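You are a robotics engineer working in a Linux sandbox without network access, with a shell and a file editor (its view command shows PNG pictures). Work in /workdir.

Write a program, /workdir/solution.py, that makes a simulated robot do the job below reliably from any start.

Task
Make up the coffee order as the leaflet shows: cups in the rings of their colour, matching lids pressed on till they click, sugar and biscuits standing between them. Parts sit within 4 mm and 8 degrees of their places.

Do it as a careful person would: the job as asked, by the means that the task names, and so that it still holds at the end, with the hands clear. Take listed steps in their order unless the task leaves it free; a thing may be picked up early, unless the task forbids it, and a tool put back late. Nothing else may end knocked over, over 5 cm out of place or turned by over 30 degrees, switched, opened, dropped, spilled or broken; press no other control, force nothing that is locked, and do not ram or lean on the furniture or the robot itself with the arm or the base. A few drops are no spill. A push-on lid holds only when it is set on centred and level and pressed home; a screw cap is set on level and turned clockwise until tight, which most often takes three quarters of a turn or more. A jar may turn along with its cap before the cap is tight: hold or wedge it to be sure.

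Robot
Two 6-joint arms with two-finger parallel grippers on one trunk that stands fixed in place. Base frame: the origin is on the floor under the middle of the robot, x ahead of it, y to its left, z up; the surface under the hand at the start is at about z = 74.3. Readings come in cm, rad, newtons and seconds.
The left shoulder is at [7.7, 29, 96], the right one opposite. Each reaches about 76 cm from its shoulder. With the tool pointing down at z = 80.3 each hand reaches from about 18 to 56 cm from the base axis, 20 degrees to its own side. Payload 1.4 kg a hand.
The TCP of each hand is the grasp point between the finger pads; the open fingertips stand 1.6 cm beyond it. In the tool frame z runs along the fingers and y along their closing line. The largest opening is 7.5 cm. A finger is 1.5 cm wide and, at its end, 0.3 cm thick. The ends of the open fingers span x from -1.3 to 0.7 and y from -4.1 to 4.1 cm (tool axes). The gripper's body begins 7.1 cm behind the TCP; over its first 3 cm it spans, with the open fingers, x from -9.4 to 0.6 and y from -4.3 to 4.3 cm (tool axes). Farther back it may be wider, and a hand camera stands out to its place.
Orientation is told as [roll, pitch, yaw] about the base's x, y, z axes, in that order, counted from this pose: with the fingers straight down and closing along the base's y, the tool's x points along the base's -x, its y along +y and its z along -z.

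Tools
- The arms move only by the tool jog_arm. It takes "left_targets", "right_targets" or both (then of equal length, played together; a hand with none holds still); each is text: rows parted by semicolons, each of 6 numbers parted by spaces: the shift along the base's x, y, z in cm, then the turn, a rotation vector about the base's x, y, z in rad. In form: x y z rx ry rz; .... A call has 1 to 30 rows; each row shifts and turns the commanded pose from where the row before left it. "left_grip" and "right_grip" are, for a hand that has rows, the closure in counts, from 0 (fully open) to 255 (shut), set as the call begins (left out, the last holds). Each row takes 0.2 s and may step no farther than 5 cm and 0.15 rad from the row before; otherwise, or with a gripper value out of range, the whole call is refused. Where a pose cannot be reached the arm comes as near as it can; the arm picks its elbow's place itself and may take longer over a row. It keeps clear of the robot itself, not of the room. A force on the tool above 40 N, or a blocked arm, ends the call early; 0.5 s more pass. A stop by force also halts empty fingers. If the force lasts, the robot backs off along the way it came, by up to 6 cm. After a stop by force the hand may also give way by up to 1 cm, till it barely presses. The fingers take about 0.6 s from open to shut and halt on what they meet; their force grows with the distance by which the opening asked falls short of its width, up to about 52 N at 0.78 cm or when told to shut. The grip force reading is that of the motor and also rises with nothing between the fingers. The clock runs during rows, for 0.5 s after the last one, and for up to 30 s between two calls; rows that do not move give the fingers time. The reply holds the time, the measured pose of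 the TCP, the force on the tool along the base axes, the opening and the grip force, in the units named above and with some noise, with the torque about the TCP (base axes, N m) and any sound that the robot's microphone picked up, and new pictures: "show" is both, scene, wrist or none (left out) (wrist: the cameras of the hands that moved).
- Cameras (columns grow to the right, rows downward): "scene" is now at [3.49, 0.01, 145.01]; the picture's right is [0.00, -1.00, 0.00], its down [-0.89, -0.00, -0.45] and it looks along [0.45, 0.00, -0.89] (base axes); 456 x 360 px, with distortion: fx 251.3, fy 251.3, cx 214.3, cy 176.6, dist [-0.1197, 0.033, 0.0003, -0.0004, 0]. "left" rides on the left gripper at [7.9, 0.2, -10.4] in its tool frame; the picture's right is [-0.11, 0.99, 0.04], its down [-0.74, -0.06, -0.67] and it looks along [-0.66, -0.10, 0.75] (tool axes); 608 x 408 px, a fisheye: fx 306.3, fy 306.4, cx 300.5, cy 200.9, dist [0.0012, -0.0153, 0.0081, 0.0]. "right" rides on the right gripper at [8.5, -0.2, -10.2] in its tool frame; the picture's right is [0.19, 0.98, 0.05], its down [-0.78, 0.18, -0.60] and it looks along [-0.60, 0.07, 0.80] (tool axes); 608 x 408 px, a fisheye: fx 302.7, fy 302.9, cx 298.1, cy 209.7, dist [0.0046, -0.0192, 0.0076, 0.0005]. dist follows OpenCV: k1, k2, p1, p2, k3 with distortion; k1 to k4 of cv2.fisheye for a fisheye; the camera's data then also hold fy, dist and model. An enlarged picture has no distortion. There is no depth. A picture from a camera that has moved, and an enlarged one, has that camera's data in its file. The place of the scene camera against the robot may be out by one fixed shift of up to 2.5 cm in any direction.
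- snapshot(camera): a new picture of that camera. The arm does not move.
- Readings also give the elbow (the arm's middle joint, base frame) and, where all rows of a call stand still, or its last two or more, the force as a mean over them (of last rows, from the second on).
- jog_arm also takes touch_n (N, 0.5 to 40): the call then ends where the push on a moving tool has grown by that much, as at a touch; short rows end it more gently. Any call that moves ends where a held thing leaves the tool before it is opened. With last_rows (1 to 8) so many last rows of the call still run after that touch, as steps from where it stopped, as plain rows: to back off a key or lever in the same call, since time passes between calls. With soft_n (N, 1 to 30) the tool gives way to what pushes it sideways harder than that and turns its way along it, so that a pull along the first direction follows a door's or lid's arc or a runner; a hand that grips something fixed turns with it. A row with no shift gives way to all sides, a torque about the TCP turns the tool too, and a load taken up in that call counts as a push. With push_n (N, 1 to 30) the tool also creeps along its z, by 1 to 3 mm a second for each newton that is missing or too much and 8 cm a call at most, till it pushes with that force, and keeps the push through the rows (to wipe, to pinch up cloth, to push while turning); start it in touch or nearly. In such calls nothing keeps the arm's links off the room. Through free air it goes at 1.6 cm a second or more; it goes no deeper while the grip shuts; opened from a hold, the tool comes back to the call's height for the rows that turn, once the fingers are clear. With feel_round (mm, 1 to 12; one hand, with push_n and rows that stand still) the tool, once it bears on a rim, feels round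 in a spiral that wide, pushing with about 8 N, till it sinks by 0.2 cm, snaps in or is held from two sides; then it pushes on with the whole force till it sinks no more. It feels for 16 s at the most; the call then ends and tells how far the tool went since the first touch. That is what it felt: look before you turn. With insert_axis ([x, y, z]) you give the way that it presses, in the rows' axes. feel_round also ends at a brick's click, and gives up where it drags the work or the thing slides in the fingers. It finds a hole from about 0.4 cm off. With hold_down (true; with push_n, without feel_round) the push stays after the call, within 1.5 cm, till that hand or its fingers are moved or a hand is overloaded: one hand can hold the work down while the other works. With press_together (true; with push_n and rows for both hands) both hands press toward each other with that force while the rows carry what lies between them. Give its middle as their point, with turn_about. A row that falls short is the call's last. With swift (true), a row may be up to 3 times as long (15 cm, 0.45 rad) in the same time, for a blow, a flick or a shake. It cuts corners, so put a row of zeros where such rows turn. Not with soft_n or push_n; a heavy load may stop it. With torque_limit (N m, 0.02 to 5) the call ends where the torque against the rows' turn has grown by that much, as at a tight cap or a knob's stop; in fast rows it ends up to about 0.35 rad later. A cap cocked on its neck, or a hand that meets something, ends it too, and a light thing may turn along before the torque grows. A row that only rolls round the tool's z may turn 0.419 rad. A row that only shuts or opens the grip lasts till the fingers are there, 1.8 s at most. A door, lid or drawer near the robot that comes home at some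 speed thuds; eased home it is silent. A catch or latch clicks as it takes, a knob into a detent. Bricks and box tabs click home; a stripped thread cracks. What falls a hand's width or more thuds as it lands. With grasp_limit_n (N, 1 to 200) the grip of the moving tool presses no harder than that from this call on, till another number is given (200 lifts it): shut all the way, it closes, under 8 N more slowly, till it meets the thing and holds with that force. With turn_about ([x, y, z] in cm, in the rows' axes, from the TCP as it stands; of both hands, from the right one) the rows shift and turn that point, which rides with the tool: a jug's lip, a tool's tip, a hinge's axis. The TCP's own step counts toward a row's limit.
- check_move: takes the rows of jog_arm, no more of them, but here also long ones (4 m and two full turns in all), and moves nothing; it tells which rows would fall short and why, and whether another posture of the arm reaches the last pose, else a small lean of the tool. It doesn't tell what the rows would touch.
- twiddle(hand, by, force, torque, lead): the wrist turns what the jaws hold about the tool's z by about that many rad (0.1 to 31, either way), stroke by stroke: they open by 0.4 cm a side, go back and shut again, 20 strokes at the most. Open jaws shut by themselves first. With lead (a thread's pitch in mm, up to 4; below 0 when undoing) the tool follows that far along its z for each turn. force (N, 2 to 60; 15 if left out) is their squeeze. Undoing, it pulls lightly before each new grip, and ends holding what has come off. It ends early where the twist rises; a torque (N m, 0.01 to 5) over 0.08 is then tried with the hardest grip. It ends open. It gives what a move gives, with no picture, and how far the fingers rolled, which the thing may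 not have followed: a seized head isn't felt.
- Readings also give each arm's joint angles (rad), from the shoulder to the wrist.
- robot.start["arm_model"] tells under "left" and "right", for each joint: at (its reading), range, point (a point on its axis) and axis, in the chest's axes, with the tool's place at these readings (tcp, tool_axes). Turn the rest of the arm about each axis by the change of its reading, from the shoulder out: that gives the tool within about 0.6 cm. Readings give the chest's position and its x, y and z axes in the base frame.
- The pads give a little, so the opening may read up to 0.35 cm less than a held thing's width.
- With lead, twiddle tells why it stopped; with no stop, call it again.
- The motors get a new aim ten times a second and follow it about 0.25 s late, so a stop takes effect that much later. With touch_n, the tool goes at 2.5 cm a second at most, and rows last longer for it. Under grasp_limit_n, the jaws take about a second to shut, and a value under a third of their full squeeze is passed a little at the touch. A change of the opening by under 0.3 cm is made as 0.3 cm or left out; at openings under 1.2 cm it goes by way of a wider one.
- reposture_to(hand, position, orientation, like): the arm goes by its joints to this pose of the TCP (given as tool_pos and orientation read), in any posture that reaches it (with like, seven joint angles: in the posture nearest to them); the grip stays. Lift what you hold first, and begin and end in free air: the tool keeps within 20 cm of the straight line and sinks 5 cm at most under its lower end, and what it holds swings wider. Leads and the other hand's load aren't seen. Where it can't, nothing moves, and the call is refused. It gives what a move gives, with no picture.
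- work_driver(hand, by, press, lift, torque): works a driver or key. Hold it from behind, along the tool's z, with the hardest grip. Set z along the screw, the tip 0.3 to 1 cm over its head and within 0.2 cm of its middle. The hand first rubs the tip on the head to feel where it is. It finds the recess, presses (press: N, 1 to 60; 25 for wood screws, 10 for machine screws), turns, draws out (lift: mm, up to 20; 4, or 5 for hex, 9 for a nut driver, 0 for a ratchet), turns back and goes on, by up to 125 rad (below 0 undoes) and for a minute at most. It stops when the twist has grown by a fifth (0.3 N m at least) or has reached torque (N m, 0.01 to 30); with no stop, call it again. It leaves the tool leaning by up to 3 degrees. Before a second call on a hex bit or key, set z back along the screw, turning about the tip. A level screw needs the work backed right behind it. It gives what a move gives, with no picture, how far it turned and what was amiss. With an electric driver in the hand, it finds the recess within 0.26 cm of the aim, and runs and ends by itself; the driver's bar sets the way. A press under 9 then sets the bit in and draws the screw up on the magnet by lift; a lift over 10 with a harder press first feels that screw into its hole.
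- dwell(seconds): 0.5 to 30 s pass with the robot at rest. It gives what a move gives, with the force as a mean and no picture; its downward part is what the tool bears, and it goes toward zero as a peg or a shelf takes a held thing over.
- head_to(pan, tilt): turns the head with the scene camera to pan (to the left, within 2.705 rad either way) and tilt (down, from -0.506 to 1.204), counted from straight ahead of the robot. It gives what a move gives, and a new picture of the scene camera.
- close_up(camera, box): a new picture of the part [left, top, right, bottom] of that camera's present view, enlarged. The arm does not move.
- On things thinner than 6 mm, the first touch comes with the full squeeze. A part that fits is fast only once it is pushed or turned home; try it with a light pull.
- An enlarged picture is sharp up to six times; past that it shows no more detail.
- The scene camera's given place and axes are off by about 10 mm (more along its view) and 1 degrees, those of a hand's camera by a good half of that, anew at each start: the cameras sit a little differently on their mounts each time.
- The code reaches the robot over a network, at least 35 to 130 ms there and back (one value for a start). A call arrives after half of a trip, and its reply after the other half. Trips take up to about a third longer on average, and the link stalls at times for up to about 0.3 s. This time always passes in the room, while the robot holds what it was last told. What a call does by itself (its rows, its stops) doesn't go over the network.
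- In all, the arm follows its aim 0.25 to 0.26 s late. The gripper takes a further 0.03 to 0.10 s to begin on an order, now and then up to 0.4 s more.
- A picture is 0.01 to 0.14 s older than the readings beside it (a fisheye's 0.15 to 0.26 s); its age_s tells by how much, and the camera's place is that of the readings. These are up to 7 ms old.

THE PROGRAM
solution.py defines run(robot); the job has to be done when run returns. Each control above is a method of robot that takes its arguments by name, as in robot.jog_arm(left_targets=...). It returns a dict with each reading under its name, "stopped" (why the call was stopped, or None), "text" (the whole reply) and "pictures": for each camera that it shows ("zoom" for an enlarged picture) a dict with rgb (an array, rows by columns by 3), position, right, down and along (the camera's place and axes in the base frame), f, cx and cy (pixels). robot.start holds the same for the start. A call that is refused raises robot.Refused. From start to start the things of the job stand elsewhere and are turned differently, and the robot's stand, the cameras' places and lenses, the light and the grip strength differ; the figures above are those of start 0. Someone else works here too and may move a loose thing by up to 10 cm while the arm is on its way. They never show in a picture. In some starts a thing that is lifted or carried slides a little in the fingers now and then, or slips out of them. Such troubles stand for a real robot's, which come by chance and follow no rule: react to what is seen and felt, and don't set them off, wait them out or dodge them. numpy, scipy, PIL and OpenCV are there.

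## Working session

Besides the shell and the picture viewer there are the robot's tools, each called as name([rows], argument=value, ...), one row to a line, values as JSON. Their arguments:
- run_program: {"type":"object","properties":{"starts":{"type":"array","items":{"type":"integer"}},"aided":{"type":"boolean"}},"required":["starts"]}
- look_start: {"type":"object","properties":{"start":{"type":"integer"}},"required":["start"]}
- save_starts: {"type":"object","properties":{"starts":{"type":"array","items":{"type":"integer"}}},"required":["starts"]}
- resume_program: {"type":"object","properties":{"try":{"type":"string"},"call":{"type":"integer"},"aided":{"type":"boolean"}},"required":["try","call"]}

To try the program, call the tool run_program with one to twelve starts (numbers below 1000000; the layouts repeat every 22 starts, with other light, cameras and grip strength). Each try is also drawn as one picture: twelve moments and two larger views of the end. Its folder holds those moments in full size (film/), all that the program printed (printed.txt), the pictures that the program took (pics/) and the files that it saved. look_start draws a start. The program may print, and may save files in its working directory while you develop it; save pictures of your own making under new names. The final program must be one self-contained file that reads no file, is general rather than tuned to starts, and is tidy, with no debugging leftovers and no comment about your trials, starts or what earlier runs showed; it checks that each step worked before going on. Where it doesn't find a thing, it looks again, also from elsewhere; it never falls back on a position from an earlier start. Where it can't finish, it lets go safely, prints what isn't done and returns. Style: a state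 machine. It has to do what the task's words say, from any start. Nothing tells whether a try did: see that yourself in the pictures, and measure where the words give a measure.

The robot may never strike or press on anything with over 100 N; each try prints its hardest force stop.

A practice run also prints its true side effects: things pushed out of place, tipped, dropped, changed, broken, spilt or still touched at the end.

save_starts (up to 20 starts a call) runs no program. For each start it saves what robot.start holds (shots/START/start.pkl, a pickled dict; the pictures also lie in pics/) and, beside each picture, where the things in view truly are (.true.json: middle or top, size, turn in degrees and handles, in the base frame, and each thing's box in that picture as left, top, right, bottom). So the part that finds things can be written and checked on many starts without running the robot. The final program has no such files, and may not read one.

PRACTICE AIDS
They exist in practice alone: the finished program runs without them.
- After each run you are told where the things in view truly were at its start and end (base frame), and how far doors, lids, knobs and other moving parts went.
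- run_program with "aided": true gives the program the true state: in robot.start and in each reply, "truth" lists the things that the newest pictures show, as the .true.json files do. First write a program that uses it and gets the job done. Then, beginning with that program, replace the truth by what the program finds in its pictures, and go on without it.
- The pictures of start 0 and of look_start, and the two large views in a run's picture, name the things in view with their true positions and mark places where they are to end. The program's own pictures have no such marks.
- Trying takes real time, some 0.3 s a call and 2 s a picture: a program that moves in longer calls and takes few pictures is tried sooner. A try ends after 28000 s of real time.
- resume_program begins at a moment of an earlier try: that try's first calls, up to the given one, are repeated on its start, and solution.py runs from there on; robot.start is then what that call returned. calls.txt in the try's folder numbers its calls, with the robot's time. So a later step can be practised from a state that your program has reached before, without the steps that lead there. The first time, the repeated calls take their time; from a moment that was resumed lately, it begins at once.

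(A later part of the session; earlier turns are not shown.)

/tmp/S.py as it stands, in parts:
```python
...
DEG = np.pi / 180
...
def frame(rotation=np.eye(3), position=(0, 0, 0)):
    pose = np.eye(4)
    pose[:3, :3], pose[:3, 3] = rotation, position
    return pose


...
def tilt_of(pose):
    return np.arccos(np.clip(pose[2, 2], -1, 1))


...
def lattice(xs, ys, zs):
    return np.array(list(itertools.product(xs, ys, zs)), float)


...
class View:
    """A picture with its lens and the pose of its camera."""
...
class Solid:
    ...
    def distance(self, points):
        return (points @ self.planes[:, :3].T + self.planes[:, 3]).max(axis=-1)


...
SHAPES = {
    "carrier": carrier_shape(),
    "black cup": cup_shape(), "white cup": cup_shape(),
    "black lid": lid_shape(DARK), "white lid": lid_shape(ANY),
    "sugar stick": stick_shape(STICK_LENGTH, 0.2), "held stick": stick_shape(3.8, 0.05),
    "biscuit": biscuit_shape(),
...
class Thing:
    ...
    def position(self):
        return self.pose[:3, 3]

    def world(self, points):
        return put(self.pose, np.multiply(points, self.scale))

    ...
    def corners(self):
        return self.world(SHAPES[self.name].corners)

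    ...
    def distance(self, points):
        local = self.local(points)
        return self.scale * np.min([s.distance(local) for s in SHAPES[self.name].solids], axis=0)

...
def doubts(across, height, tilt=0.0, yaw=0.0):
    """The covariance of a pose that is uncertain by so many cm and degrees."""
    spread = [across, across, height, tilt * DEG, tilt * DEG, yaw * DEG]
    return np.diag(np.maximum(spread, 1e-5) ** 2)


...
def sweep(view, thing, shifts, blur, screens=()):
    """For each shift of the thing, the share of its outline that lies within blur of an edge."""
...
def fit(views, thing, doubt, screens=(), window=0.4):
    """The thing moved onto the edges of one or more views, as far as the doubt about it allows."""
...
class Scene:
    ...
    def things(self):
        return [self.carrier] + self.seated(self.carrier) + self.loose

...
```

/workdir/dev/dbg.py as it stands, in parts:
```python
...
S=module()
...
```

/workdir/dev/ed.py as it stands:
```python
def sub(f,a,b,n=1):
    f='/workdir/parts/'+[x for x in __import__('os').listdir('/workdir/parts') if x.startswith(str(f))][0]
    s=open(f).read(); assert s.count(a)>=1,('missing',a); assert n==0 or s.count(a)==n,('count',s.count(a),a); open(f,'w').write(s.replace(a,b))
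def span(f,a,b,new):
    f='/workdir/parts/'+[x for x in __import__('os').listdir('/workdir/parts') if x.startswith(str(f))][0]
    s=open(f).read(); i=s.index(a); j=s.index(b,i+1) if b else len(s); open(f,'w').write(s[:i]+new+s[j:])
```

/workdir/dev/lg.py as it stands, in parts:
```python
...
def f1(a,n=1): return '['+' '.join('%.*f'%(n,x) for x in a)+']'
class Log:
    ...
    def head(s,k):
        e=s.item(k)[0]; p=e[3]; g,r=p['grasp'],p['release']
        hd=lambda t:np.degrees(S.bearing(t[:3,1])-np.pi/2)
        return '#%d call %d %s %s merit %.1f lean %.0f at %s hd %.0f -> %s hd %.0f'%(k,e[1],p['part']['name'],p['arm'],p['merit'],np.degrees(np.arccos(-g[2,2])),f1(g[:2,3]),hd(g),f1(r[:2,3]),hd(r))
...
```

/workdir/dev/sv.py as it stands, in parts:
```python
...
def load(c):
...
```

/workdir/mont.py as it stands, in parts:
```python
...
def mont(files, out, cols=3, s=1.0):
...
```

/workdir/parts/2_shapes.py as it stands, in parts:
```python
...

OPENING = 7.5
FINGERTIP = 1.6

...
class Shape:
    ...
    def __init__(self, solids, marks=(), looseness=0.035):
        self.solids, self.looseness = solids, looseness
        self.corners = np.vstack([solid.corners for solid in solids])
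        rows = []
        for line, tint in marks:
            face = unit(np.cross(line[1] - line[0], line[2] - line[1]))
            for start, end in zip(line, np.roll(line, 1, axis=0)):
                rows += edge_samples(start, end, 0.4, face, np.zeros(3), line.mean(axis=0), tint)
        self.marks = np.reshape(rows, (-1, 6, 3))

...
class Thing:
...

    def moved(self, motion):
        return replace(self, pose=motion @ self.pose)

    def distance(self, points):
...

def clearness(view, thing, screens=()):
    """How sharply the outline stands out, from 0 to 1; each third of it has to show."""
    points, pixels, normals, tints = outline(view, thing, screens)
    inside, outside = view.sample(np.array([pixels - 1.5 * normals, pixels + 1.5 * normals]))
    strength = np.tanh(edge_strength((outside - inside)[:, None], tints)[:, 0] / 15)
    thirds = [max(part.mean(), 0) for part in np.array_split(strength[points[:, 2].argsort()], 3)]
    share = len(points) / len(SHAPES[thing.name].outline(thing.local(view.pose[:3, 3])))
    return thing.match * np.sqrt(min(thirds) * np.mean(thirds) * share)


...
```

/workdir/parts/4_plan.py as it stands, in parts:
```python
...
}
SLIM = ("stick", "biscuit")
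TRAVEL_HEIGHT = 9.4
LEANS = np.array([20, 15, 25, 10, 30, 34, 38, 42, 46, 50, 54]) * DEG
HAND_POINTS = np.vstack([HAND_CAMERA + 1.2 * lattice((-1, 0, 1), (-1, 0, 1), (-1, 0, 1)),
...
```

run_program(starts=[132,133,134,135,136,137,138,139,140,141], aided=true)

```text
start 132: the program ran to its end; ended at 456 s after 297 calls; force stops 0; side effects: none; picture: runs/019_start132/film.png
truly, at the start (base frame, cm): cup carrier middle [35.1, 0.5, 75.8], turned -12.0 degrees; black piccolo cup middle [26.2, 21.5, 77.4], turned -111.0 degrees; black piccolo cup middle [38.2, 18.6, 77.4], turned -131.0 degrees; white piccolo cup middle [30.3, -21.9, 77.4], turned -61.0 degrees; white piccolo cup middle [40.7, -23.2, 77.4], turned -111.0 degrees; wrapped biscuit middle [55.5, 23.1, 78.5], turned 103.0 degrees; sugar stick middle [54.1, 28.9, 78.6]; wrapped biscuit middle [50.1, -19.0, 78.5], turned 61.0 degrees; sugar stick middle [48.1, -24.6, 78.6]; black piccolo lid middle [26.1, 34.1, 75.1], turned -64.0 degrees; black piccolo lid middle [45.7, 34.3, 75.1], turned -59.0 degrees; white piccolo lid middle [22.8, -34.8, 75.1], turned -3.0 degrees; white piccolo lid middle [39.3, -34.8, 75.1], turned 27.0 degrees; sugar caddy middle [54.8, 25.8, 75.6], turned -77.0 degrees; sugar caddy middle [49.2, -21.6, 75.6], turned -110.0 degrees; leaflet middle [67.3, -2.8, 87.5], turned -99.0 degrees
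truly, at the end (base frame, cm): 
Traceback (most recent call last):
  File "solution.py", line 1250, in run
    state = getattr(self, state.name.lower())()
  File "solution.py", line 1737, in _drop
    tc = next(t for t in _R[0].truth if t["name"] == "cup carrier")
StopIteration
calls 297 views 117 real 555 cpu 41

start 133: the program ran to its end; ended at 797 s after 484 calls; force stops 0; side effects: none; picture: runs/019_start133/film.png
truly, at the start (base frame, cm): cup carrier middle [46.8, 9.0, 74.6], turned -96.0 degrees; black piccolo cup middle [32.0, 23.4, 76.1], turned -79.0 degrees; black piccolo cup middle [46.7, 28.8, 76.1], turned -94.0 degrees; white piccolo cup middle [32.3, -15.5, 76.1], turned -87.0 degrees; white piccolo cup middle [39.5, -18.3, 76.1], turned -111.0 degrees; wrapped biscuit middle [60.5, 31.5, 77.1], turned 132.0 degrees; sugar stick middle [56.6, 35.7, 77.2]; wrapped biscuit middle [61.7, -10.7, 77.1], turned 96.0 degrees; sugar stick middle [62.3, -16.3, 77.2]; black piccolo lid middle [32.7, 36.3, 73.9], turned -48.0 degrees; black piccolo lid middle [46.5, 38.5, 73.9], turned -71.0 degrees; white piccolo lid middle [40.4, -27.8, 73.9], turned -25.0 degrees; white piccolo lid middle [50.1, -28.4, 73.9], turned 67.0 degrees; sugar caddy middle [58.7, 33.4, 74.4], turned -48.0 degrees; sugar caddy middle [62.0, -13.3, 74.4], turned -84.0 degrees
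truly, at the end (base frame, cm): cup carrier middle [46.9, 8.9, 74.6], turned -96.0 degrees; black piccolo cup middle [43.5, 16.6, 76.4], turned -73.0 degrees; black piccolo cup middle [50.9, 18.5, 78.9], turned -106.0 degrees; white piccolo cup middle [50.6, 1.0, 76.4], turned -61.0 degrees; white piccolo cup middle [41.8, 2.0, 76.4], turned -88.0 degrees; wrapped biscuit middle [53.4, 11.0, 79.4], turned 89.0 degrees; sugar stick middle [51.4, 16.7, 82.1]; wrapped biscuit middle [50.5, 1.0, 81.9], turned 77.0 degrees; sugar stick middle [49.1, 3.0, 82.9]; black piccolo lid middle [32.7, 36.3, 73.9], turned -48.0 degrees; black piccolo lid middle [43.5, 16.6, 79.7], turned -104.0 degrees; white piccolo lid middle [47.0, -8.1, 73.9], turned -96.0 degrees; white piccolo lid middle [42.5, 0.4, 79.9], turned 106.0 degrees
Not done: black lid
calls 484 views 196 real 875 cpu 56

start 134: the program ran to its end; ended at 945 s after 540 calls; force stops 1, the hardest at 40 N; side effects: none; picture: runs/019_start134/film.png
truly, at the start (base frame, cm): cup carrier middle [41.7, 6.3, 74.6], turned 90.0 degrees; black piccolo cup middle [30.7, 27.8, 76.1], turned 67.0 degrees; black piccolo cup middle [45.8, 25.5, 76.1], turned -69.0 degrees; white piccolo cup middle [40.6, -13.7, 76.1], turned -80.0 degrees; white piccolo cup middle [49.0, -13.6, 76.1], turned -92.0 degrees; wrapped biscuit middle [58.5, 28.5, 77.1], turned 115.0 degrees; sugar stick middle [56.2, 33.6, 77.2]; wrapped biscuit middle [63.5, -13.1, 77.1], turned 89.0 degrees; sugar stick middle [63.3, -18.7, 77.2]; black piccolo lid middle [33.1, 39.9, 74.0], turned -65.0 degrees; black piccolo lid middle [51.1, 45.0, 74.0], turned -62.0 degrees; white piccolo lid middle [40.9, -24.9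, 74.0], turned -52.0 degrees; white piccolo lid middle [55.6, -27.4, 74.0], turned 100.0 degrees; sugar caddy middle [57.4, 30.9, 74.4], turned -65.0 degrees
truly, at the end (base frame, cm): cup carrier middle [41.9, 6.1, 74.6], turned 91.0 degrees; black piccolo cup middle [42.3, 8.1, 78.4], turned 44.0 degrees; black piccolo cup middle [37.5, -1.1, 76.5], turned -94.0 degrees; white piccolo cup middle [37.5, 13.3, 76.5], turned -59.0 degrees; white piccolo cup middle [46.2, 13.5, 76.5], turned -65.0 degrees; wrapped biscuit middle [52.5, 16.5, 76.6], turned 102.0 degrees; sugar stick middle [47.5, 22.2, 73.8]; wrapped biscuit middle [49.8, -4.6, 76.7], turned 85.0 degrees; sugar stick middle [52.5, 1.5, 73.7]; black piccolo lid middle [33.1, 39.9, 74.0], turned -65.0 degrees; black piccolo lid middle [37.5, -1.1, 79.6], turned -111.0 degrees; white piccolo lid middle [38.5, 4.4, 76.7], turned -18.0 degrees; white piccolo lid middle [56.2, -21.6, 74.0], turned 142.0 degrees
Not done: black lid
calls 540 views 212 real 1041 cpu 64

start 135: the program ran to its end; ended at 876 s after 489 calls; force stops 0; side effects: none; picture: runs/019_start135/film.png
truly, at the start (base frame, cm): cup carrier middle [42.6, 0.1, 75.3], turned -175.0 degrees; black piccolo cup middle [36.1, 23.3, 76.8], turned -85.0 degrees; black piccolo cup middle [59.6, 15.6, 76.8], turned -60.0 degrees; white piccolo cup middle [31.6, -16.5, 76.8], turned -106.0 degrees; white piccolo cup middle [43.8, -19.2, 76.8], turned -37.0 degrees; wrapped biscuit middle [64.9, 26.1, 77.9], turned 86.0 degrees; sugar stick middle [65.1, 31.8, 78.0]; wrapped biscuit middle [66.2, -17.5, 77.9], turned 66.0 degrees; sugar stick middle [63.8, -22.7, 78.0]; black piccolo lid middle [41.4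, 37.2, 74.6], turned 138.0 degrees; black piccolo lid middle [50.1, 27.3, 74.6], turned -92.0 degrees; white piccolo lid middle [39.4, -34.4, 74.6], turned -22.0 degrees; white piccolo lid middle [56.0, -32.3, 74.6], turned 60.0 degrees
truly, at the end (base frame, cm): cup carrier middle [42.6, 0.0, 75.3], turned -175.0 degrees; black piccolo cup middle [49.6, 5.0, 77.2], turned -103.0 degrees; black piccolo cup middle [63.3, -10.1, 76.8], turned 140.0 degrees; white piccolo cup middle [34.9, 3.6, 77.2], turned -87.0 degrees; white piccolo cup middle [35.6, -4.9, 77.2], turned -13.0 degrees; wrapped biscuit middle [43.6, 7.3, 80.2], turned 9.0 degrees; sugar stick middle [49.5, 3.8, 80.3]; wrapped biscuit middle [50.6, -12.5, 74.6], turned 80.0 degrees; sugar stick middle [49.7, -6.7, 80.3]; black piccolo lid middle [41.4, 37.2, 74.6], turned 138.0 degrees; black piccolo lid middle [45.8, 14.2, 74.6], turned -109.0 degrees; white piccolo lid middle [34.9, 3.6, 80.5], turned 10.0 degrees; white piccolo lid middle [56.0, -32.3, 74.6], turned 60.0 degrees
Not done: black lid
calls 489 views 197 real 926 cpu 60

start 136: the program ran to its end; ended at 776 s after 466 calls; force stops 0; side effects: none; picture: runs/019_start136/film.png
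truly, at the start (base frame, cm): cup carrier middle [33.3, 2.5, 75.9], turned -115.0 degrees; black piccolo cup middle [31.3, 21.9, 77.5], turned -101.0 degrees; black piccolo cup middle [39.0, 22.6, 77.5], turned -105.0 degrees; white piccolo cup middle [24.7, -18.9, 77.5], turned 180.0 degrees; white piccolo cup middle [49.6, -16.5, 77.5], turned -111.0 degrees; wrapped biscuit middle [52.6, 22.5, 78.6], turned 108.0 degrees; sugar stick middle [50.6, 28.1, 78.7]; wrapped biscuit middle [52.8, -26.4, 78.6], turned 111.0 degrees; sugar stick middle [54.8, -31.9, 78.7]; black piccolo lid middle [31.3, 34.6, 75.2], turned -51.0 degrees; black piccolo lid middle [42.8, 34.0, 75.2], turned -155.0 degrees; white piccolo lid middle [23.8, -35.2, 75.2], turned 24.0 degrees; white piccolo lid middle [38.3, -27.7, 75.2], turned -6.0 degrees; sugar caddy middle [51.7, 25.1, 75.7], turned -70.0 degrees; sugar caddy middle [53.8, -29.0, 75.7], turned -69.0 degrees; leaflet middle [66.1, -1.1, 86.8], turned -88.0 degrees
truly, at the end (base frame, cm): cup carrier middle [33.4, 2.6, 75.9], turned -115.0 degrees; black piccolo cup middle [32.5, 11.6, 77.9], turned -106.0 degrees; black piccolo cup middle [42.0, 16.8, 77.0], turned -134.0 degrees; white piccolo cup middle [26.0, -2.6, 77.9], turned 178.0 degrees; white piccolo cup middle [34.4, -6.4, 77.9], turned -88.0 degrees; wrapped biscuit middle [41.0, 3.0, 81.0], turned 71.0 degrees; sugar stick middle [48.9, 11.4, 75.0]; wrapped biscuit middle [42.0, -11.5, 75.8], turned 60.0 degrees; sugar stick middle [42.6, -10.2, 74.9]; black piccolo lid middle [31.3, 34.6, 75.2], turned -51.0 degrees; black piccolo lid middle [35.3, 17.0, 77.1], turned 171.0 degrees; white piccolo lid middle [24.4, -20.5, 75.2], turned 78.0 degrees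; white piccolo lid middle [34.4, -6.4, 81.3], turned 31.0 degrees
Not done: black lid
calls 466 views 186 real 866 cpu 55

start 137: the program ran to its end; ended at 784 s after 453 calls; force stops 0; side effects: none; picture: runs/019_start137/film.png
truly, at the start (base frame, cm): cup carrier middle [46.0, 8.2, 75.1], turned 92.0 degrees; black piccolo cup middle [28.5, 25.2, 76.6], turned -66.0 degrees; black piccolo cup middle [37.0, 26.6, 76.6], turned -77.0 degrees; white piccolo cup middle [40.6, -18.8, 76.6], turned -69.0 degrees; white piccolo cup middle [50.0, -12.4, 76.6], turned -80.0 degrees; wrapped biscuit middle [61.6, 31.4, 77.7], turned 80.0 degrees; sugar stick middle [62.6, 37.0, 77.8]; wrapped biscuit middle [59.8, -23.7, 77.7], turned 107.0 degrees; sugar stick middle [61.4, -29.1, 77.8]; black piccolo lid middle [31.6, 38.9, 74.4], turned -94.0 degrees; black piccolo lid middle [48.5, 27.6, 74.4], turned -22.0 degrees; white piccolo lid middle [35.7, -28.2, 74.4], turned 22.0 degrees; white piccolo lid middle [51.4, -27.0, 74.4], turned 50.0 degrees; sugar caddy middle [62.1, 34.0, 74.9], turned -100.0 degrees
truly, at the end (base frame, cm): cup carrier middle [46.0, 8.1, 75.1], turned 92.0 degrees; black piccolo cup middle [50.9, 0.9, 77.0], turned -39.0 degrees; black piccolo cup middle [40.3, 9.8, 79.5], turned -98.0 degrees; white piccolo cup middle [50.0, 15.8, 77.0], turned -33.0 degrees; white piccolo cup middle [41.4, 15.4, 77.0], turned -49.0 degrees; wrapped biscuit middle [55.3, 21.3, 75.1], turned 156.0 degrees; sugar stick middle [51.8, 16.1, 82.6]; wrapped biscuit middle [49.4, -14.4, 75.1], turned -94.0 degrees; sugar stick middle [56.3, -12.4, 74.2]; black piccolo lid middle [31.6, 38.9, 74.4], turned -94.0 degrees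; black piccolo lid middle [50.9, 0.9, 80.2], turned -53.0 degrees; white piccolo lid middle [39.8, 2.9, 77.3], turned 58.0 degrees; white piccolo lid middle [50.4, -6.5, 74.4], turned 72.0 degrees
Not done: black lid
calls 453 views 181 real 856 cpu 59

start 138: the program ran to its end; ended at 817 s after 465 calls; force stops 0; side effects: none; picture: runs/019_start138/film.png
truly, at the start (base frame, cm): cup carrier middle [49.8, -3.7, 74.7], turned -97.0 degrees; black piccolo cup middle [42.2, 21.2, 76.2], turned -87.0 degrees; black piccolo cup middle [52.1, 15.0, 76.2], turned -85.0 degrees; white piccolo cup middle [29.6, -19.4, 76.2], turned -100.0 degrees; white piccolo cup middle [46.8, -23.7, 76.2], turned 148.0 degrees; wrapped biscuit middle [62.6, 19.8, 77.3], turned 110.0 degrees; sugar stick middle [61.1, 25.3, 77.4]; wrapped biscuit middle [55.3, -30.6, 77.3], turned 98.0 degrees; sugar stick middle [56.1, -36.2, 77.4]; black piccolo lid middle [34.2, 27.5, 74.1], turned -53.0 degrees; black piccolo lid middle [53.1, 26.7, 74.1], turned -155.0 degrees; white piccolo lid middle [32.8, -30.2, 74.1], turned -38.0 degrees; white piccolo lid middle [45.0, -37.1, 74.1], turned 50.0 degrees
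truly, at the end (base frame, cm): cup carrier middle [49.9, -3.7, 74.7], turned -97.0 degrees; black piccolo cup middle [42.2, 21.2, 76.2], turned -87.0 degrees; black piccolo cup middle [54.9, 3.1, 76.6], turned -96.0 degrees; white piccolo cup middle [44.6, -10.5, 76.6], turned -120.0 degrees; white piccolo cup middle [53.4, -11.5, 76.6], turned 160.0 degrees; wrapped biscuit middle [50.5, 5.0, 79.5], turned 93.0 degrees; sugar stick middle [61.1, 10.9, 73.9]; wrapped biscuit middle [52.6, -11.4, 81.3], turned 80.0 degrees; sugar stick middle [48.9, -6.4, 79.7]; black piccolo lid middle [53.8, 14.3, 74.1], turned 79.0 degrees; black piccolo lid middle [53.1, 26.7, 74.1], turned -155.0 degrees; white piccolo lid middle [39.4, -21.6, 74.1], turned 8.0 degrees; white piccolo lid middle [53.4, -11.5, 79.8], turned 81.0 degrees
Not done: black lid
calls 465 views 185 real 872 cpu 56

start 139: the program ran to its end; ended at 781 s after 446 calls; force stops 0; side effects: none; picture: runs/019_start139/film.png
truly, at the start (base frame, cm): cup carrier middle [33.3, 4.8, 75.2], turned -177.0 degrees; black piccolo cup middle [21.8, 23.5, 76.8], turned -96.0 degrees; black piccolo cup middle [36.4, 20.4, 76.8], turned -83.0 degrees; white piccolo cup middle [29.4, -17.5, 76.8], turned -80.0 degrees; white piccolo cup middle [37.9, -16.8, 76.8], turned -120.0 degrees; wrapped biscuit middle [52.6, 25.4, 77.9], turned 76.0 degrees; sugar stick middle [54.1, 31.2, 78.0]; wrapped biscuit middle [47.4, -26.0, 77.9], turned 75.0 degrees; sugar stick middle [45.9, -31.8, 78.0]; black piccolo lid middle [31.6, 36.1, 74.5], turned -142.0 degrees; black piccolo lid middle [44.2, 33.3, 74.5], turned -65.0 degrees; white piccolo lid middle [25.9, -31.3, 74.5], turned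 -13.0 degrees; white piccolo lid middle [34.9, -34.8, 74.5], turned 41.0 degrees; sugar caddy middle [46.7, -28.7, 75.0], turned -105.0 degrees; sugar caddy middle [53.3, 28.1, 75.0], turned -104.0 degrees; leaflet middle [66.2, 0.4, 87.9], turned -100.0 degrees
truly, at the end (base frame, cm): cup carrier middle [33.5, 4.8, 75.1], turned -178.0 degrees; black piccolo cup middle [21.8, 23.5, 76.8], turned -96.0 degrees; black piccolo cup middle [41.7, -0.2, 78.3], turned -115.0 degrees; white piccolo cup middle [26.0, -0.1, 77.1], turned -106.0 degrees; white piccolo cup middle [25.5, 9.0, 77.1], turned -67.0 degrees; wrapped biscuit middle [35.3, 0.7, 80.3], turned 8.0 degrees; sugar stick middle [47.3, 23.4, 77.4]; wrapped biscuit middle [37.6, -7.6, 74.5], turned 68.0 degrees; sugar stick middle [38.0, -10.4, 77.4]; black piccolo lid middle [31.6, 36.1, 74.5], turned -142.0 degrees; black piccolo lid middle [44.2, 33.3, 74.5], turned -65.0 degrees; white piccolo lid middle [26.5, 5.1, 79.7], turned 105.0 degrees; white piccolo lid middle [26.0, -0.1, 80.6], turned 106.0 degrees; sugar caddy middle [46.7, -28.7, 75.0], turned -105.0 degrees
Not done: black lid, black cup, black lid
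calls 446 views 179 real 838 cpu 62

start 140: the program ran to its end; ended at 377 s after 242 calls; force stops 0; side effects: none; picture: runs/019_start140/film.png
truly, at the start (base frame, cm): cup carrier middle [39.1, 3.1, 74.7], turned -96.0 degrees; black piccolo cup middle [30.8, 25.0, 76.4], turned 127.0 degrees; black piccolo cup middle [44.4, 24.6, 76.4], turned -85.0 degrees; white piccolo cup middle [32.4, -16.3, 76.4], turned -65.0 degrees; white piccolo cup middle [41.7, -16.9, 76.4], turned -10.0 degrees; wrapped biscuit middle [56.0, 30.5, 77.6], turned -94.0 degrees; sugar stick middle [55.8, 36.9, 77.7]; wrapped biscuit middle [53.6, -19.0, 77.6], turned 88.0 degrees; sugar stick middle [54.1, -25.4, 77.7]; black piccolo lid middle [31.1, 38.7, 73.9], turned -22.0 degrees; black piccolo lid middle [45.4, 35.1, 73.9], turned -58.0 degrees; white piccolo lid middle [27.4, -29.8, 73.9], turned 31.0 degrees; white piccolo lid middle [44.1, -33.7, 73.9], turned 52.0 degrees; sugar caddy middle [53.8, -22.0, 74.4], turned -86.0 degrees; sugar caddy middle [55.9, 33.5, 74.4], turned -88.0 degrees; leaflet middle [68.4, 3.0, 86.9], turned -90.0 degrees
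truly, at the end (base frame, cm): 
Traceback (most recent call last):
  File "solution.py", line 1250, in run
    state = getattr(self, state.name.lower())()
  File "solution.py", line 1737, in _drop
    tc = next(t for t in _R[0].truth if t["name"] == "cup carrier")
StopIteration
calls 242 views 98 real 440 cpu 36

start 141: the program ran to its end; ended at 801 s after 473 calls; force stops 0; side effects: none; picture: runs/019_start141/film.png
truly, at the start (base frame, cm): cup carrier middle [37.1, 0.4, 74.9], turned 176.0 degrees; black piccolo cup middle [31.0, 26.3, 76.5], turned -24.0 degrees; black piccolo cup middle [43.2, 24.8, 76.5], turned -90.0 degrees; white piccolo cup middle [27.3, -18.0, 76.5], turned -87.0 degrees; white piccolo cup middle [44.4, -17.3, 76.5], turned -14.0 degrees; wrapped biscuit middle [53.6, 20.3, 77.6], turned -87.0 degrees; sugar stick middle [54.2, 26.2, 77.7]; wrapped biscuit middle [52.9, -20.9, 77.6], turned 117.0 degrees; sugar stick middle [55.6, -26.2, 77.7]; black piccolo lid middle [31.4, 34.6, 74.2], turned -48.0 degrees; black piccolo lid middle [52.0, 38.5, 74.2], turned -4.0 degrees; white piccolo lid middle [26.6, -26.9, 74.2], turned -9.0 degrees; white piccolo lid middle [36.1, -28.1, 74.2], turned 113.0 degrees; sugar caddy middle [53.9, 23.1, 74.7], turned -96.0 degrees; sugar caddy middle [54.2, -23.4, 74.7], turned -63.0 degrees; leaflet middle [70.2, 5.8, 85.9], turned -93.0 degrees
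truly, at the end (base frame, cm): cup carrier middle [37.1, 0.5, 74.9], turned 176.0 degrees; black piccolo cup middle [30.8, 26.1, 76.5], turned -23.0 degrees; black piccolo cup middle [45.1, 4.5, 76.9], turned -114.0 degrees; white piccolo cup middle [29.1, -3.6, 76.9], turned -77.0 degrees; white piccolo cup middle [29.9, 5.6, 76.9], turned 25.0 degrees; wrapped biscuit middle [39.1, -2.5, 79.9], turned -173.0 degrees; sugar stick middle [44.1, 9.9, 77.1]; wrapped biscuit middle [45.8, -4.7, 77.3], turned 177.0 degrees; sugar stick middle [44.3, -9.0, 80.1]; black piccolo lid middle [31.4, 34.6, 74.2], turned -48.0 degrees; black piccolo lid middle [47.8, 20.9, 74.2], turned 48.0 degrees; white piccolo lid middle [24.3, -11.5, 74.2], turned -20.0 degrees; white piccolo lid middle [29.9, 5.6, 80.2], turned 167.0 degrees
Not done: black lid
calls 473 views 190 real 860 cpu 56
```

```bash
cd /workdir/dev; export OMP_NUM_THREADS=1; cat > dr.py <<'E'
from lg import *
def cases(runs=(19,)):
    out=[]
    for run in runs:
      for d in sorted(glob.glob('/workdir/runs/%03d_start*'%run)):
        s=d.split('start')[-1]; g=Log('%d:%s'%(run,s))
        for e in g.L:
            if e[0]=='drop':
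                f=lambda vs:[(g.V[n][1],p) for n,p in vs]
                out.append(dict(start=s,name=e[1],truth=e[2],off=e[3],place=e[4],before=f(e[5]),after=f(e[6]),views=f(e[7]),things=e[8],old=e[9],lost=e[10]))
    return out
def V(x):
    p,pose=x; v=S.View(dict(p,rgb=cv2.imdecode(np.frombuffer(p['rgb'],np.uint8),1))); v.pose=pose; return v
if __name__=='__main__':
    C=cases(); pickle.dump(C,open('/tmp/drops.pkl','wb'))
    for i,c in enumerate(C):
        t=c['truth']; z0=c['things'][0]['pose'][2,3]
        if t: p=t['centre']+c['off']; print(i,c['start'],c['name'],f1(p-[0,0,z0]),'tilt',t.get('tilt'),'from loss %.1f'%S.norm((p-c['lost']['pose'][:3,3])[:2]),end=' | ' if i%2==0 else '\n')
        else: print(i,c['start'],c['name'],None)
E
python3 dr.py; python3 -c "
from lg import *
for s in (132,140):
    g=Log('19:%d'%s); C=[e for e in g.L if e[0]=='call']
    print([(e[1],len(e[4].get('truth',[])),e[4].get('heard')) for e in C[-11:]]); print(C[-1][4]['text'][-200:]); print(g.head(len(g.items)-2))
"
```

```text
0 132 white cup [41.4 -4.5 4.6] tilt 38 from loss 2.0 | 1 133 black cup [49.9 18.8 5.7] tilt 0 from loss 0.0
2 133 white lid [41.6 0.6 6.7] tilt 12 from loss 0.2 | 3 133 white lid [46.2 -7.9 0.7] tilt 180 from loss 6.9
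4 133 sugar stick [50.6 16.9 8.9] tilt None from loss 4.7 | 5 133 sugar stick [48.2 3.3 9.7] tilt None from loss 0.4
6 133 biscuit [52.6 11.2 6.2] tilt 0 from loss 0.4 | 7 133 biscuit [49.7 1.2 8.7] tilt 0 from loss 1.3
8 134 black cup [41.1 8.5 5.2] tilt 83 from loss 4.7 | 9 134 white lid [36.7 4.9 5.1] tilt 34 from loss 0.2
10 134 white lid [49.2 -5.9 2.4] tilt 34 from loss 1.5 | 11 134 sugar stick [46.4 22.5 0.6] tilt None from loss 4.1
12 134 sugar stick [49.3 -1.9 6.3] tilt None from loss 0.5 | 13 134 biscuit [51.4 16.8 3.4] tilt 0 from loss 0.3
14 134 biscuit [48.7 -4.3 3.5] tilt 90 from loss 1.3 | 15 135 black cup [62.8 -9.5 2.9] tilt 180 from loss 15.6
16 135 white lid [34.5 -15.4 0.7] tilt 0 from loss 0.2 | 17 135 black lid [45.3 14.8 0.7] tilt 0 from loss 5.4
18 135 sugar stick [49.0 4.4 6.4] tilt None from loss 3.5 | 19 135 sugar stick [49.2 -6.1 6.4] tilt None from loss 0.7
20 135 biscuit [43.1 7.9 6.3] tilt 0 from loss 0.2 | 21 135 biscuit [50.1 -11.9 0.7] tilt 90 from loss 6.3
22 136 black cup [42.7 16.6 2.6] tilt 82 from loss 4.2 | 23 136 white lid [25.1 -20.8 0.8] tilt 0 from loss 1.4
24 136 black lid [36.0 16.7 2.7] tilt 38 from loss 0.4 | 25 136 sugar stick [45.8 11.3 3.7] tilt None from loss 3.2
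26 136 sugar stick [43.3 -10.5 0.5] tilt None from loss 4.6 | 27 136 biscuit [41.8 2.7 6.6] tilt 0 from loss 0.6
28 136 biscuit [42.7 -11.8 1.4] tilt 90 from loss 4.9 | 29 137 black cup [40.0 9.2 5.8] tilt 0 from loss 0.2
30 137 white lid [39.5 2.4 3.6] tilt 0 from loss 0.3 | 31 137 white lid [50.2 -7.0 0.7] tilt 0 from loss 0.7
32 137 sugar stick [56.2 -13.0 0.5] tilt None from loss 5.1 | 33 137 sugar stick [51.7 15.5 8.9] tilt None from loss 0.4
34 137 biscuit [55.2 20.7 1.4] tilt 90 from loss 4.9 | 35 137 biscuit [49.3 -15.0 1.4] tilt 90 from loss 9.1
36 138 black cup [50.1 10.3 2.9] tilt 0 from loss 0.1 | 37 138 black lid [54.4 14.2 0.8] tilt 180 from loss 7.7
38 138 white lid [40.0 -21.7 0.8] tilt 180 from loss 11.2 | 39 138 sugar stick [49.5 -6.5 6.4] tilt None from loss 0.3
40 138 sugar stick [61.7 10.8 0.6] tilt None from loss 4.2 | 41 138 biscuit [53.2 -11.5 8.0] tilt 90 from loss 2.7
42 138 biscuit [51.1 4.9 6.2] tilt 0 from loss 0.5 | 43 139 black cup [41.8 -0.2 4.7] tilt 43 from loss 2.7
44 139 white lid [26.8 5.0 6.1] tilt 47 from loss 1.2 | 45 139 sugar stick [38.8 -10.3 3.8] tilt None from loss 0.3
46 139 sugar stick [47.6 23.3 3.8] tilt None from loss 0.3 | 47 139 biscuit [37.9 -7.7 0.9] tilt 90 from loss 4.4
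48 139 biscuit [35.6 0.6 6.7] tilt 0 from loss 0.4 | 49 140 black cup [34.4 15.7 6.5] tilt 0 from loss 0.2
50 141 black cup [41.3 16.4 3.1] tilt 0 from loss 1.7 | 51 141 white lid [23.1 -11.5 0.8] tilt 0 from loss 4.3
52 141 black lid [46.6 20.9 0.8] tilt 0 from loss 2.3 | 53 141 sugar stick [42.9 9.9 3.7] tilt None from loss 0.5
54 141 sugar stick [43.1 -9.0 6.7] tilt None from loss 0.4 | 55 141 biscuit [44.6 -4.7 3.9] tilt 61 from loss 3.6
56 141 biscuit [37.9 -2.5 6.5] tilt 0 from loss 0.3 | [(287, 15, None), (288, 15, None), (289, 15, None), (290, 16, None), (291, 0, None), (292, 0, None), (293, 0, None), (294, 0, None), (295, 0, None), (296, 0, None), (297, 0, None)]
taken
#5 call 275 black lid left merit 2.0 lean 20 at [44.3 34.9] hd 7 -> [27.6 7.4] hd -46
[(232, 15, None), (233, 15, None), (234, 15, None), (235, 15, None), (236, 0, None), (237, 0, None), (238, 0, None), (239, 0, None), (240, 0, None), (241, 0, None), (242, 0, None)]
taken
#4 call 220 white lid right merit 2.0 lean 20 at [44.8 -33.1] hd -5 -> [43.4 -5.4] hd 33
```

```bash
cd /workdir/dev; export OMP_NUM_THREADS=1; python3 -c "
from lg import *
ims=[]
for s in (132,140):
    g=Log('19:%d'%s); C=[e for e in g.L if e[0]=='call']
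    for e in C[-8:-5]: print(e[1],e[4]['t'],e[4].get('left_tool_pos'),e[4].get('right_tool_pos'),e[4]['text'][-60:].replace('\n',' '))
    p=g.V[max(g.V)][1]; ims.append(cv2.imdecode(np.frombuffer(p['rgb'],np.uint8),1)[...,::-1])
cv2.imwrite('/workdir/v/a.png',np.hstack(ims))
"
```

```text
290 445.8 [29.51, 8.0, 87.1] [20.01, -48.51, 99.81] .0, 1.0, 0.0], [0.0, 0.0, 1.0]] head pan, tilt: [0.0, 1.002]
291 447.4 [27.0, 3.95, 87.14] [20.01, -48.51, 99.81] .0, 1.0, 0.0], [0.0, 0.0, 1.0]] head pan, tilt: [0.0, 1.002]
292 449.1 [26.94, 3.87, 87.22] [20.01, -48.51, 99.81] .0, 1.0, 0.0], [0.0, 0.0, 1.0]] head pan, tilt: [0.0, 1.002]
235 366.3 [20.54, 47.13, 99.68] [43.52, -10.5, 85.51] , 1.0, 0.0], [0.0, 0.0, 1.0]] head pan, tilt: [0.002, 1.002]
236 367.9 [20.54, 47.13, 99.68] [43.58, -5.31, 85.56] , 1.0, 0.0], [0.0, 0.0, 1.0]] head pan, tilt: [0.002, 1.002]
237 369.8 [20.54, 47.13, 99.68] [43.56, -5.32, 85.5] , 1.0, 0.0], [0.0, 0.0, 1.0]] head pan, tilt: [0.002, 1.002]
```

View /workdir/v/a.png

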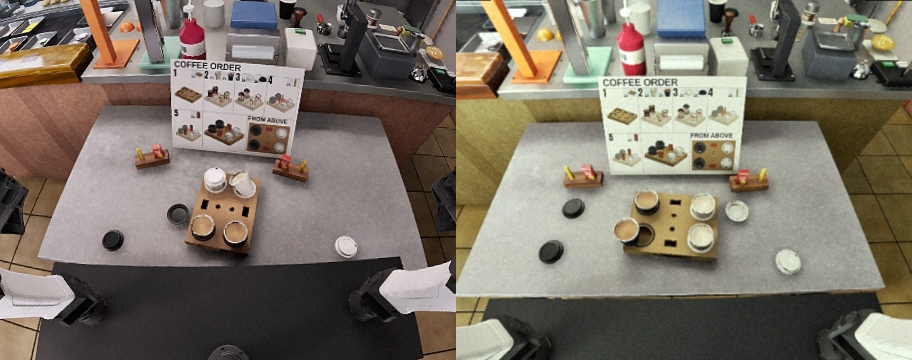

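```bash
cd /workdir/dev; export OMP_NUM_THREADS=1; cat mont.py ../mont.py 2>/dev/null | head -20; python3 -c "
from dr import *
C=pickle.load(open('/tmp/drops.pkl','rb')); ims=[]
for i in (3,9,11,28,43):
    c=C[i]; k=0 if c['place'][1]>0 else 1
    a,b=V(c['after'][k]),V(c['before'][k]); d=np.clip(128+(a.rgb-b.rgb),0,255).astype(np.uint8)[...,::-1]
    ims.append(cv2.resize(d,(300,237)))
    for x in c['views'][:3]: ims.append(cv2.resize(V(x).rgb.astype(np.uint8)[...,::-1],(300,237)))
mont(ims,'/workdir/v/a.png',4)
"
```

```text
import sys, cv2, numpy as np
def mont(files, out, cols=3, s=1.0):
    ims=[cv2.imread(f) if isinstance(f,str) else f for f in files]
    ims=[cv2.resize(i,None,fx=s,fy=s,interpolation=cv2.INTER_CUBIC if s>1 else cv2.INTER_AREA) for i in ims]
    h=max(i.shape[0] for i in ims); w=max(i.shape[1] for i in ims)
    rows=(len(ims)+cols-1)//cols
    M=np.zeros((rows*h,cols*w,3),np.uint8)
    for k,i in enumerate(ims):
        M[k//cols*h:k//cols*h+i.shape[0],k%cols*w:k%cols*w+i.shape[1]]=i
    cv2.imwrite(out,M)
if __name__=='__main__':
    mont(sys.argv[4:],sys.argv[1],int(sys.argv[2]),float(sys.argv[3]))
```

View /workdir/v/a.png

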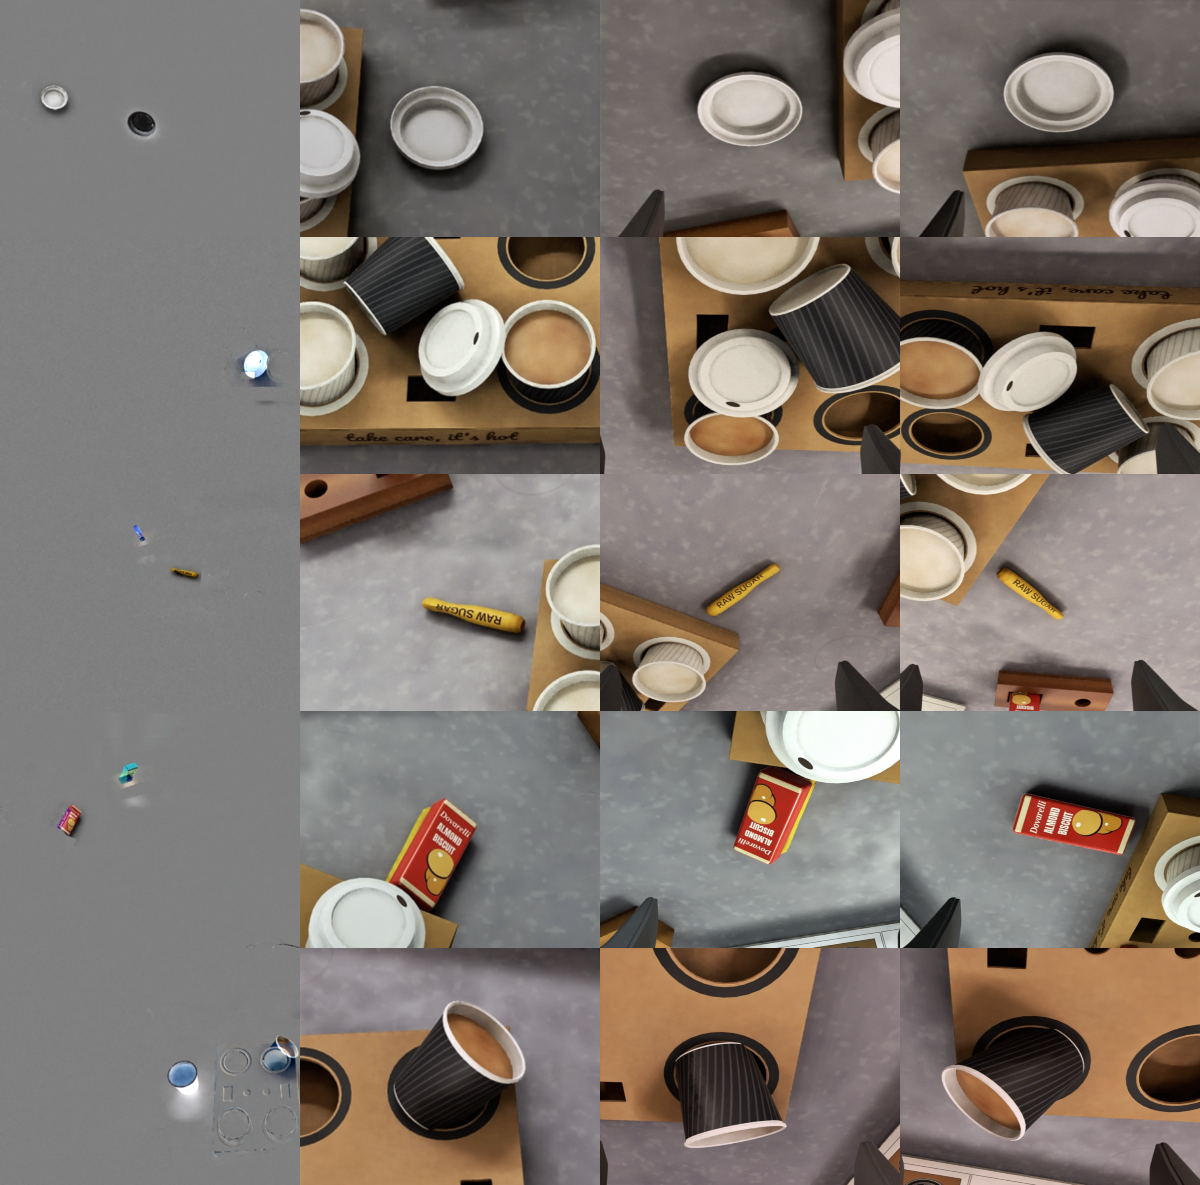

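```bash
cd /workdir/dev; export OMP_NUM_THREADS=1; python3 - <<'E'
from ed import *
sub(2,'''        self.corners = np.vstack([solid.corners for solid in solids])
''','''        self.corners = np.vstack([solid.corners for solid in solids])
        self.middle = (self.corners.min(axis=0) + self.corners.max(axis=0)) / 2
''')
sub(2,'''    def moved(self, motion):
        return replace(self, pose=motion @ self.pose)
''','''    def middle(self):
        return self.world(SHAPES[self.name].middle)

    def bottom(self):
        return self.corners()[:, 2].min()

    def top(self):
        return self.corners()[:, 2].max()

    def moved(self, motion):
        return replace(self, pose=motion @ self.pose)

    def centred(self, middle, rotation):
        """The thing with these axes and with its middle at this point."""
        offset = self.scale * rotation @ SHAPES[self.name].middle
        return replace(self, pose=frame(rotation, middle - offset))
''')
sub(2,'''def clearness(view''','''def attitudes(kind):
    """The ways in which a part of this kind may come to lie, about 15 degrees apart."""
    for tilt in np.arange(0, 91 if kind in SLIM else 181, 15) * DEG:
        count = 24 if kind == "biscuit" else max(1, round(24 * np.sin(tilt)))
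        twists = (0, np.pi / 2) if kind == "biscuit" else (0,)
        for yaw, twist in itertools.product(np.arange(count) * 2 * np.pi / count, twists):
            yield Rotation.from_euler("ZYZ", (yaw, tilt, twist)).as_matrix()


def locate(views, part, place, things):
    """The best fit of the part, in any attitude, among the things within 3 cm of the place."""
    table, span = things[0].position[2], np.arange(-3, 3.1, 0.5)
    middles = (*place[:2], table) + lattice(span, span, np.arange(0.6, 12, 0.5))
    room = np.min([thing.distance(middles) for thing in things] + [middles[:, 2] - table], axis=0)
    starts = []
    for rotation in attitudes(part.kind):
        sample = part.centred(place, rotation)
        below = place[2] - sample.bottom()
        spots = middles[(middles[:, 2] > table + below - 0.5) & (room > 0) & (room < below + 0.5)]
        scores = sum(sweep(view, sample, spots - place, 0.25) for view in views)
        starts.append((scores.max(), part.centred(spots[scores.argmax()], rotation)))
    starts.sort(key=lambda start: -start[0])
    fits = [fit(views, start, doubts(0.5, 0.5, 10, 10), things, window=0.6)
            for _, start in starts[:16]]
    return fits


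def clearness(view''')
sub(2,'OPENING = 7.5\n','SLIM = ("stick", "biscuit")\nOPENING = 7.5\n')
sub(4,'SLIM = ("stick", "biscuit")\n','')
E
cat > t52.py <<'E'
from dr import *
import time,copy
from multiprocessing import Pool
C=pickle.load(open('/tmp/drops.pkl','rb'))
def setup(c):
    k=0 if c['place'][1]>0 else 1
    d=V(c['after'][k]); d.rgb=d.rgb-V(c['before'][k]).rgb
    return [V(x) for x in c['views'][:3]],d,[TH(t) for t in c['things']]
def one(i):
    c=C[i]; views,d,th=setup(c); t0=time.time()
    F=S.locate(views+[d],TH(c['old']),c['place'],th)
    return [dict(name=f.name,pose=f.pose,scale=f.scale,match=f.match,seen=f.seen) for f in F],time.time()-t0
def err(c,f):
    t=c['truth']; return S.norm(f.middle()-t['centre']-c['off']),np.degrees(S.tilt_of(f.pose)),t.get('tilt')
if __name__=='__main__':
    ids=[int(x) for x in sys.argv[1:]] or range(len(C))
    with Pool(2) as P: R=P.map(one,ids,1)
    pickle.dump(dict(zip(ids,R)),open('/tmp/loc.pkl','wb'))
    for i,(F,dt) in zip(ids,R):
        f=max([TH(f) for f in F],key=lambda f:f.match*np.sqrt(f.seen))
        print(i,C[i]['name'][-7:],'m%.2f n%d e%.1f t%.0f/%s %.0fs'%(f.match,f.seen,*err(C[i],f),dt),end=' | ' if i%3!=2 else '\n')
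E
timeout 570 python3 t52.py
```

```text
0 ite cup m0.58 n159 e0.7 t138/38 8s | 1 ack cup m0.85 n207 e0.1 t0/0 6s | 2 ite lid m0.79 n151 e0.1 t14/12 8s
3 ite lid m0.67 n133 e0.2 t176/180 4s | 4 r stick m0.74 n266 e3.7 t37/None 3s | 5 r stick m0.97 n359 e0.2 t1/None 3s
6 biscuit m0.62 n236 e0.5 t9/0 10s | 7 biscuit m0.53 n168 e0.3 t0/0 14s | 8 ack cup m0.68 n213 e0.3 t76/83 10s
9 ite lid m0.94 n185 e0.1 t34/34 10s | 10 ite lid m0.70 n144 e0.5 t33/34 7s | 11 r stick m0.88 n337 e0.9 t61/None 2s
12 r stick m1.00 n366 e0.3 t0/None 3s | 13 biscuit m0.73 n269 e0.1 t0/0 11s | 14 biscuit m0.71 n237 e0.4 t90/90 10s
15 ack cup m0.53 n170 e0.7 t179/180 5s | 16 ite lid m0.74 n150 e0.3 t7/0 3s | 17 ack lid m0.97 n193 e0.3 t1/0 3s
18 r stick m0.86 n329 e0.6 t88/None 4s | 19 r stick m1.00 n367 e0.2 t1/None 3s | 20 biscuit m0.82 n271 e0.1 t0/0 15s
21 biscuit m0.73 n293 e0.2 t90/90 8s | 22 ack cup m0.52 n152 e0.9 t84/82 5s | 23 ite lid m0.70 n140 e0.7 t173/0 3s
24 ack lid m0.57 n73 e1.0 t34/38 8s | 25 r stick m1.00 n310 e0.1 t11/None 4s | 26 r stick m1.00 n322 e0.1 t87/None 2s
27 biscuit m0.68 n254 e0.1 t0/0 10s | 28 biscuit m0.46 n176 e0.3 t91/90 7s | 29 ack cup m0.85 n197 e0.1 t0/0 11s
30 ite lid m0.74 n118 e1.1 t177/0 6s | 31 ite lid m0.72 n123 e0.1 t2/0 5s | 32 r stick m1.00 n384 e0.1 t90/None 2s
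33 r stick m0.95 n282 e0.2 t1/None 4s | 34 biscuit m0.75 n248 e0.3 t88/90 8s | 35 biscuit m0.74 n295 e0.2 t92/90 4s
36 ack cup m0.84 n226 e0.1 t0/0 6s | 37 ack lid m0.66 n128 e0.1 t179/180 3s | 38 ite lid m0.61 n123 e1.2 t10/180 2s
39 r stick m0.96 n352 e0.3 t1/None 4s | 40 r stick m0.86 n330 e0.2 t90/None 2s | 41 biscuit m0.73 n236 e0.3 t89/90 16s
42 biscuit m0.84 n331 e0.1 t0/0 14s | 43 ack cup m0.59 n116 e0.8 t89/43 7s | 44 ite lid m0.90 n187 e0.1 t47/47 13s
45 r stick m1.00 n360 e0.3 t0/None 2s | 46 r stick m0.93 n348 e0.1 t1/None 3s | 47 biscuit m0.70 n280 e0.3 t89/90 9s
48 biscuit m0.69 n246 e0.2 t0/0 15s | 49 ack cup m0.80 n200 e0.1 t0/0 8s | 50 ack cup m0.85 n262 e0.1 t0/0 4s
51 ite lid m0.72 n142 e0.3 t9/0 5s | 52 ack lid m0.66 n132 e0.2 t2/0 6s | 53 r stick m0.97 n336 e0.1 t2/None 4s
54 r stick m0.89 n327 e0.1 t0/None 3s | 55 biscuit m0.60 n175 e0.2 t59/61 11s | 56 biscuit m0.54 n202 e0.1 t1/0 11s
```

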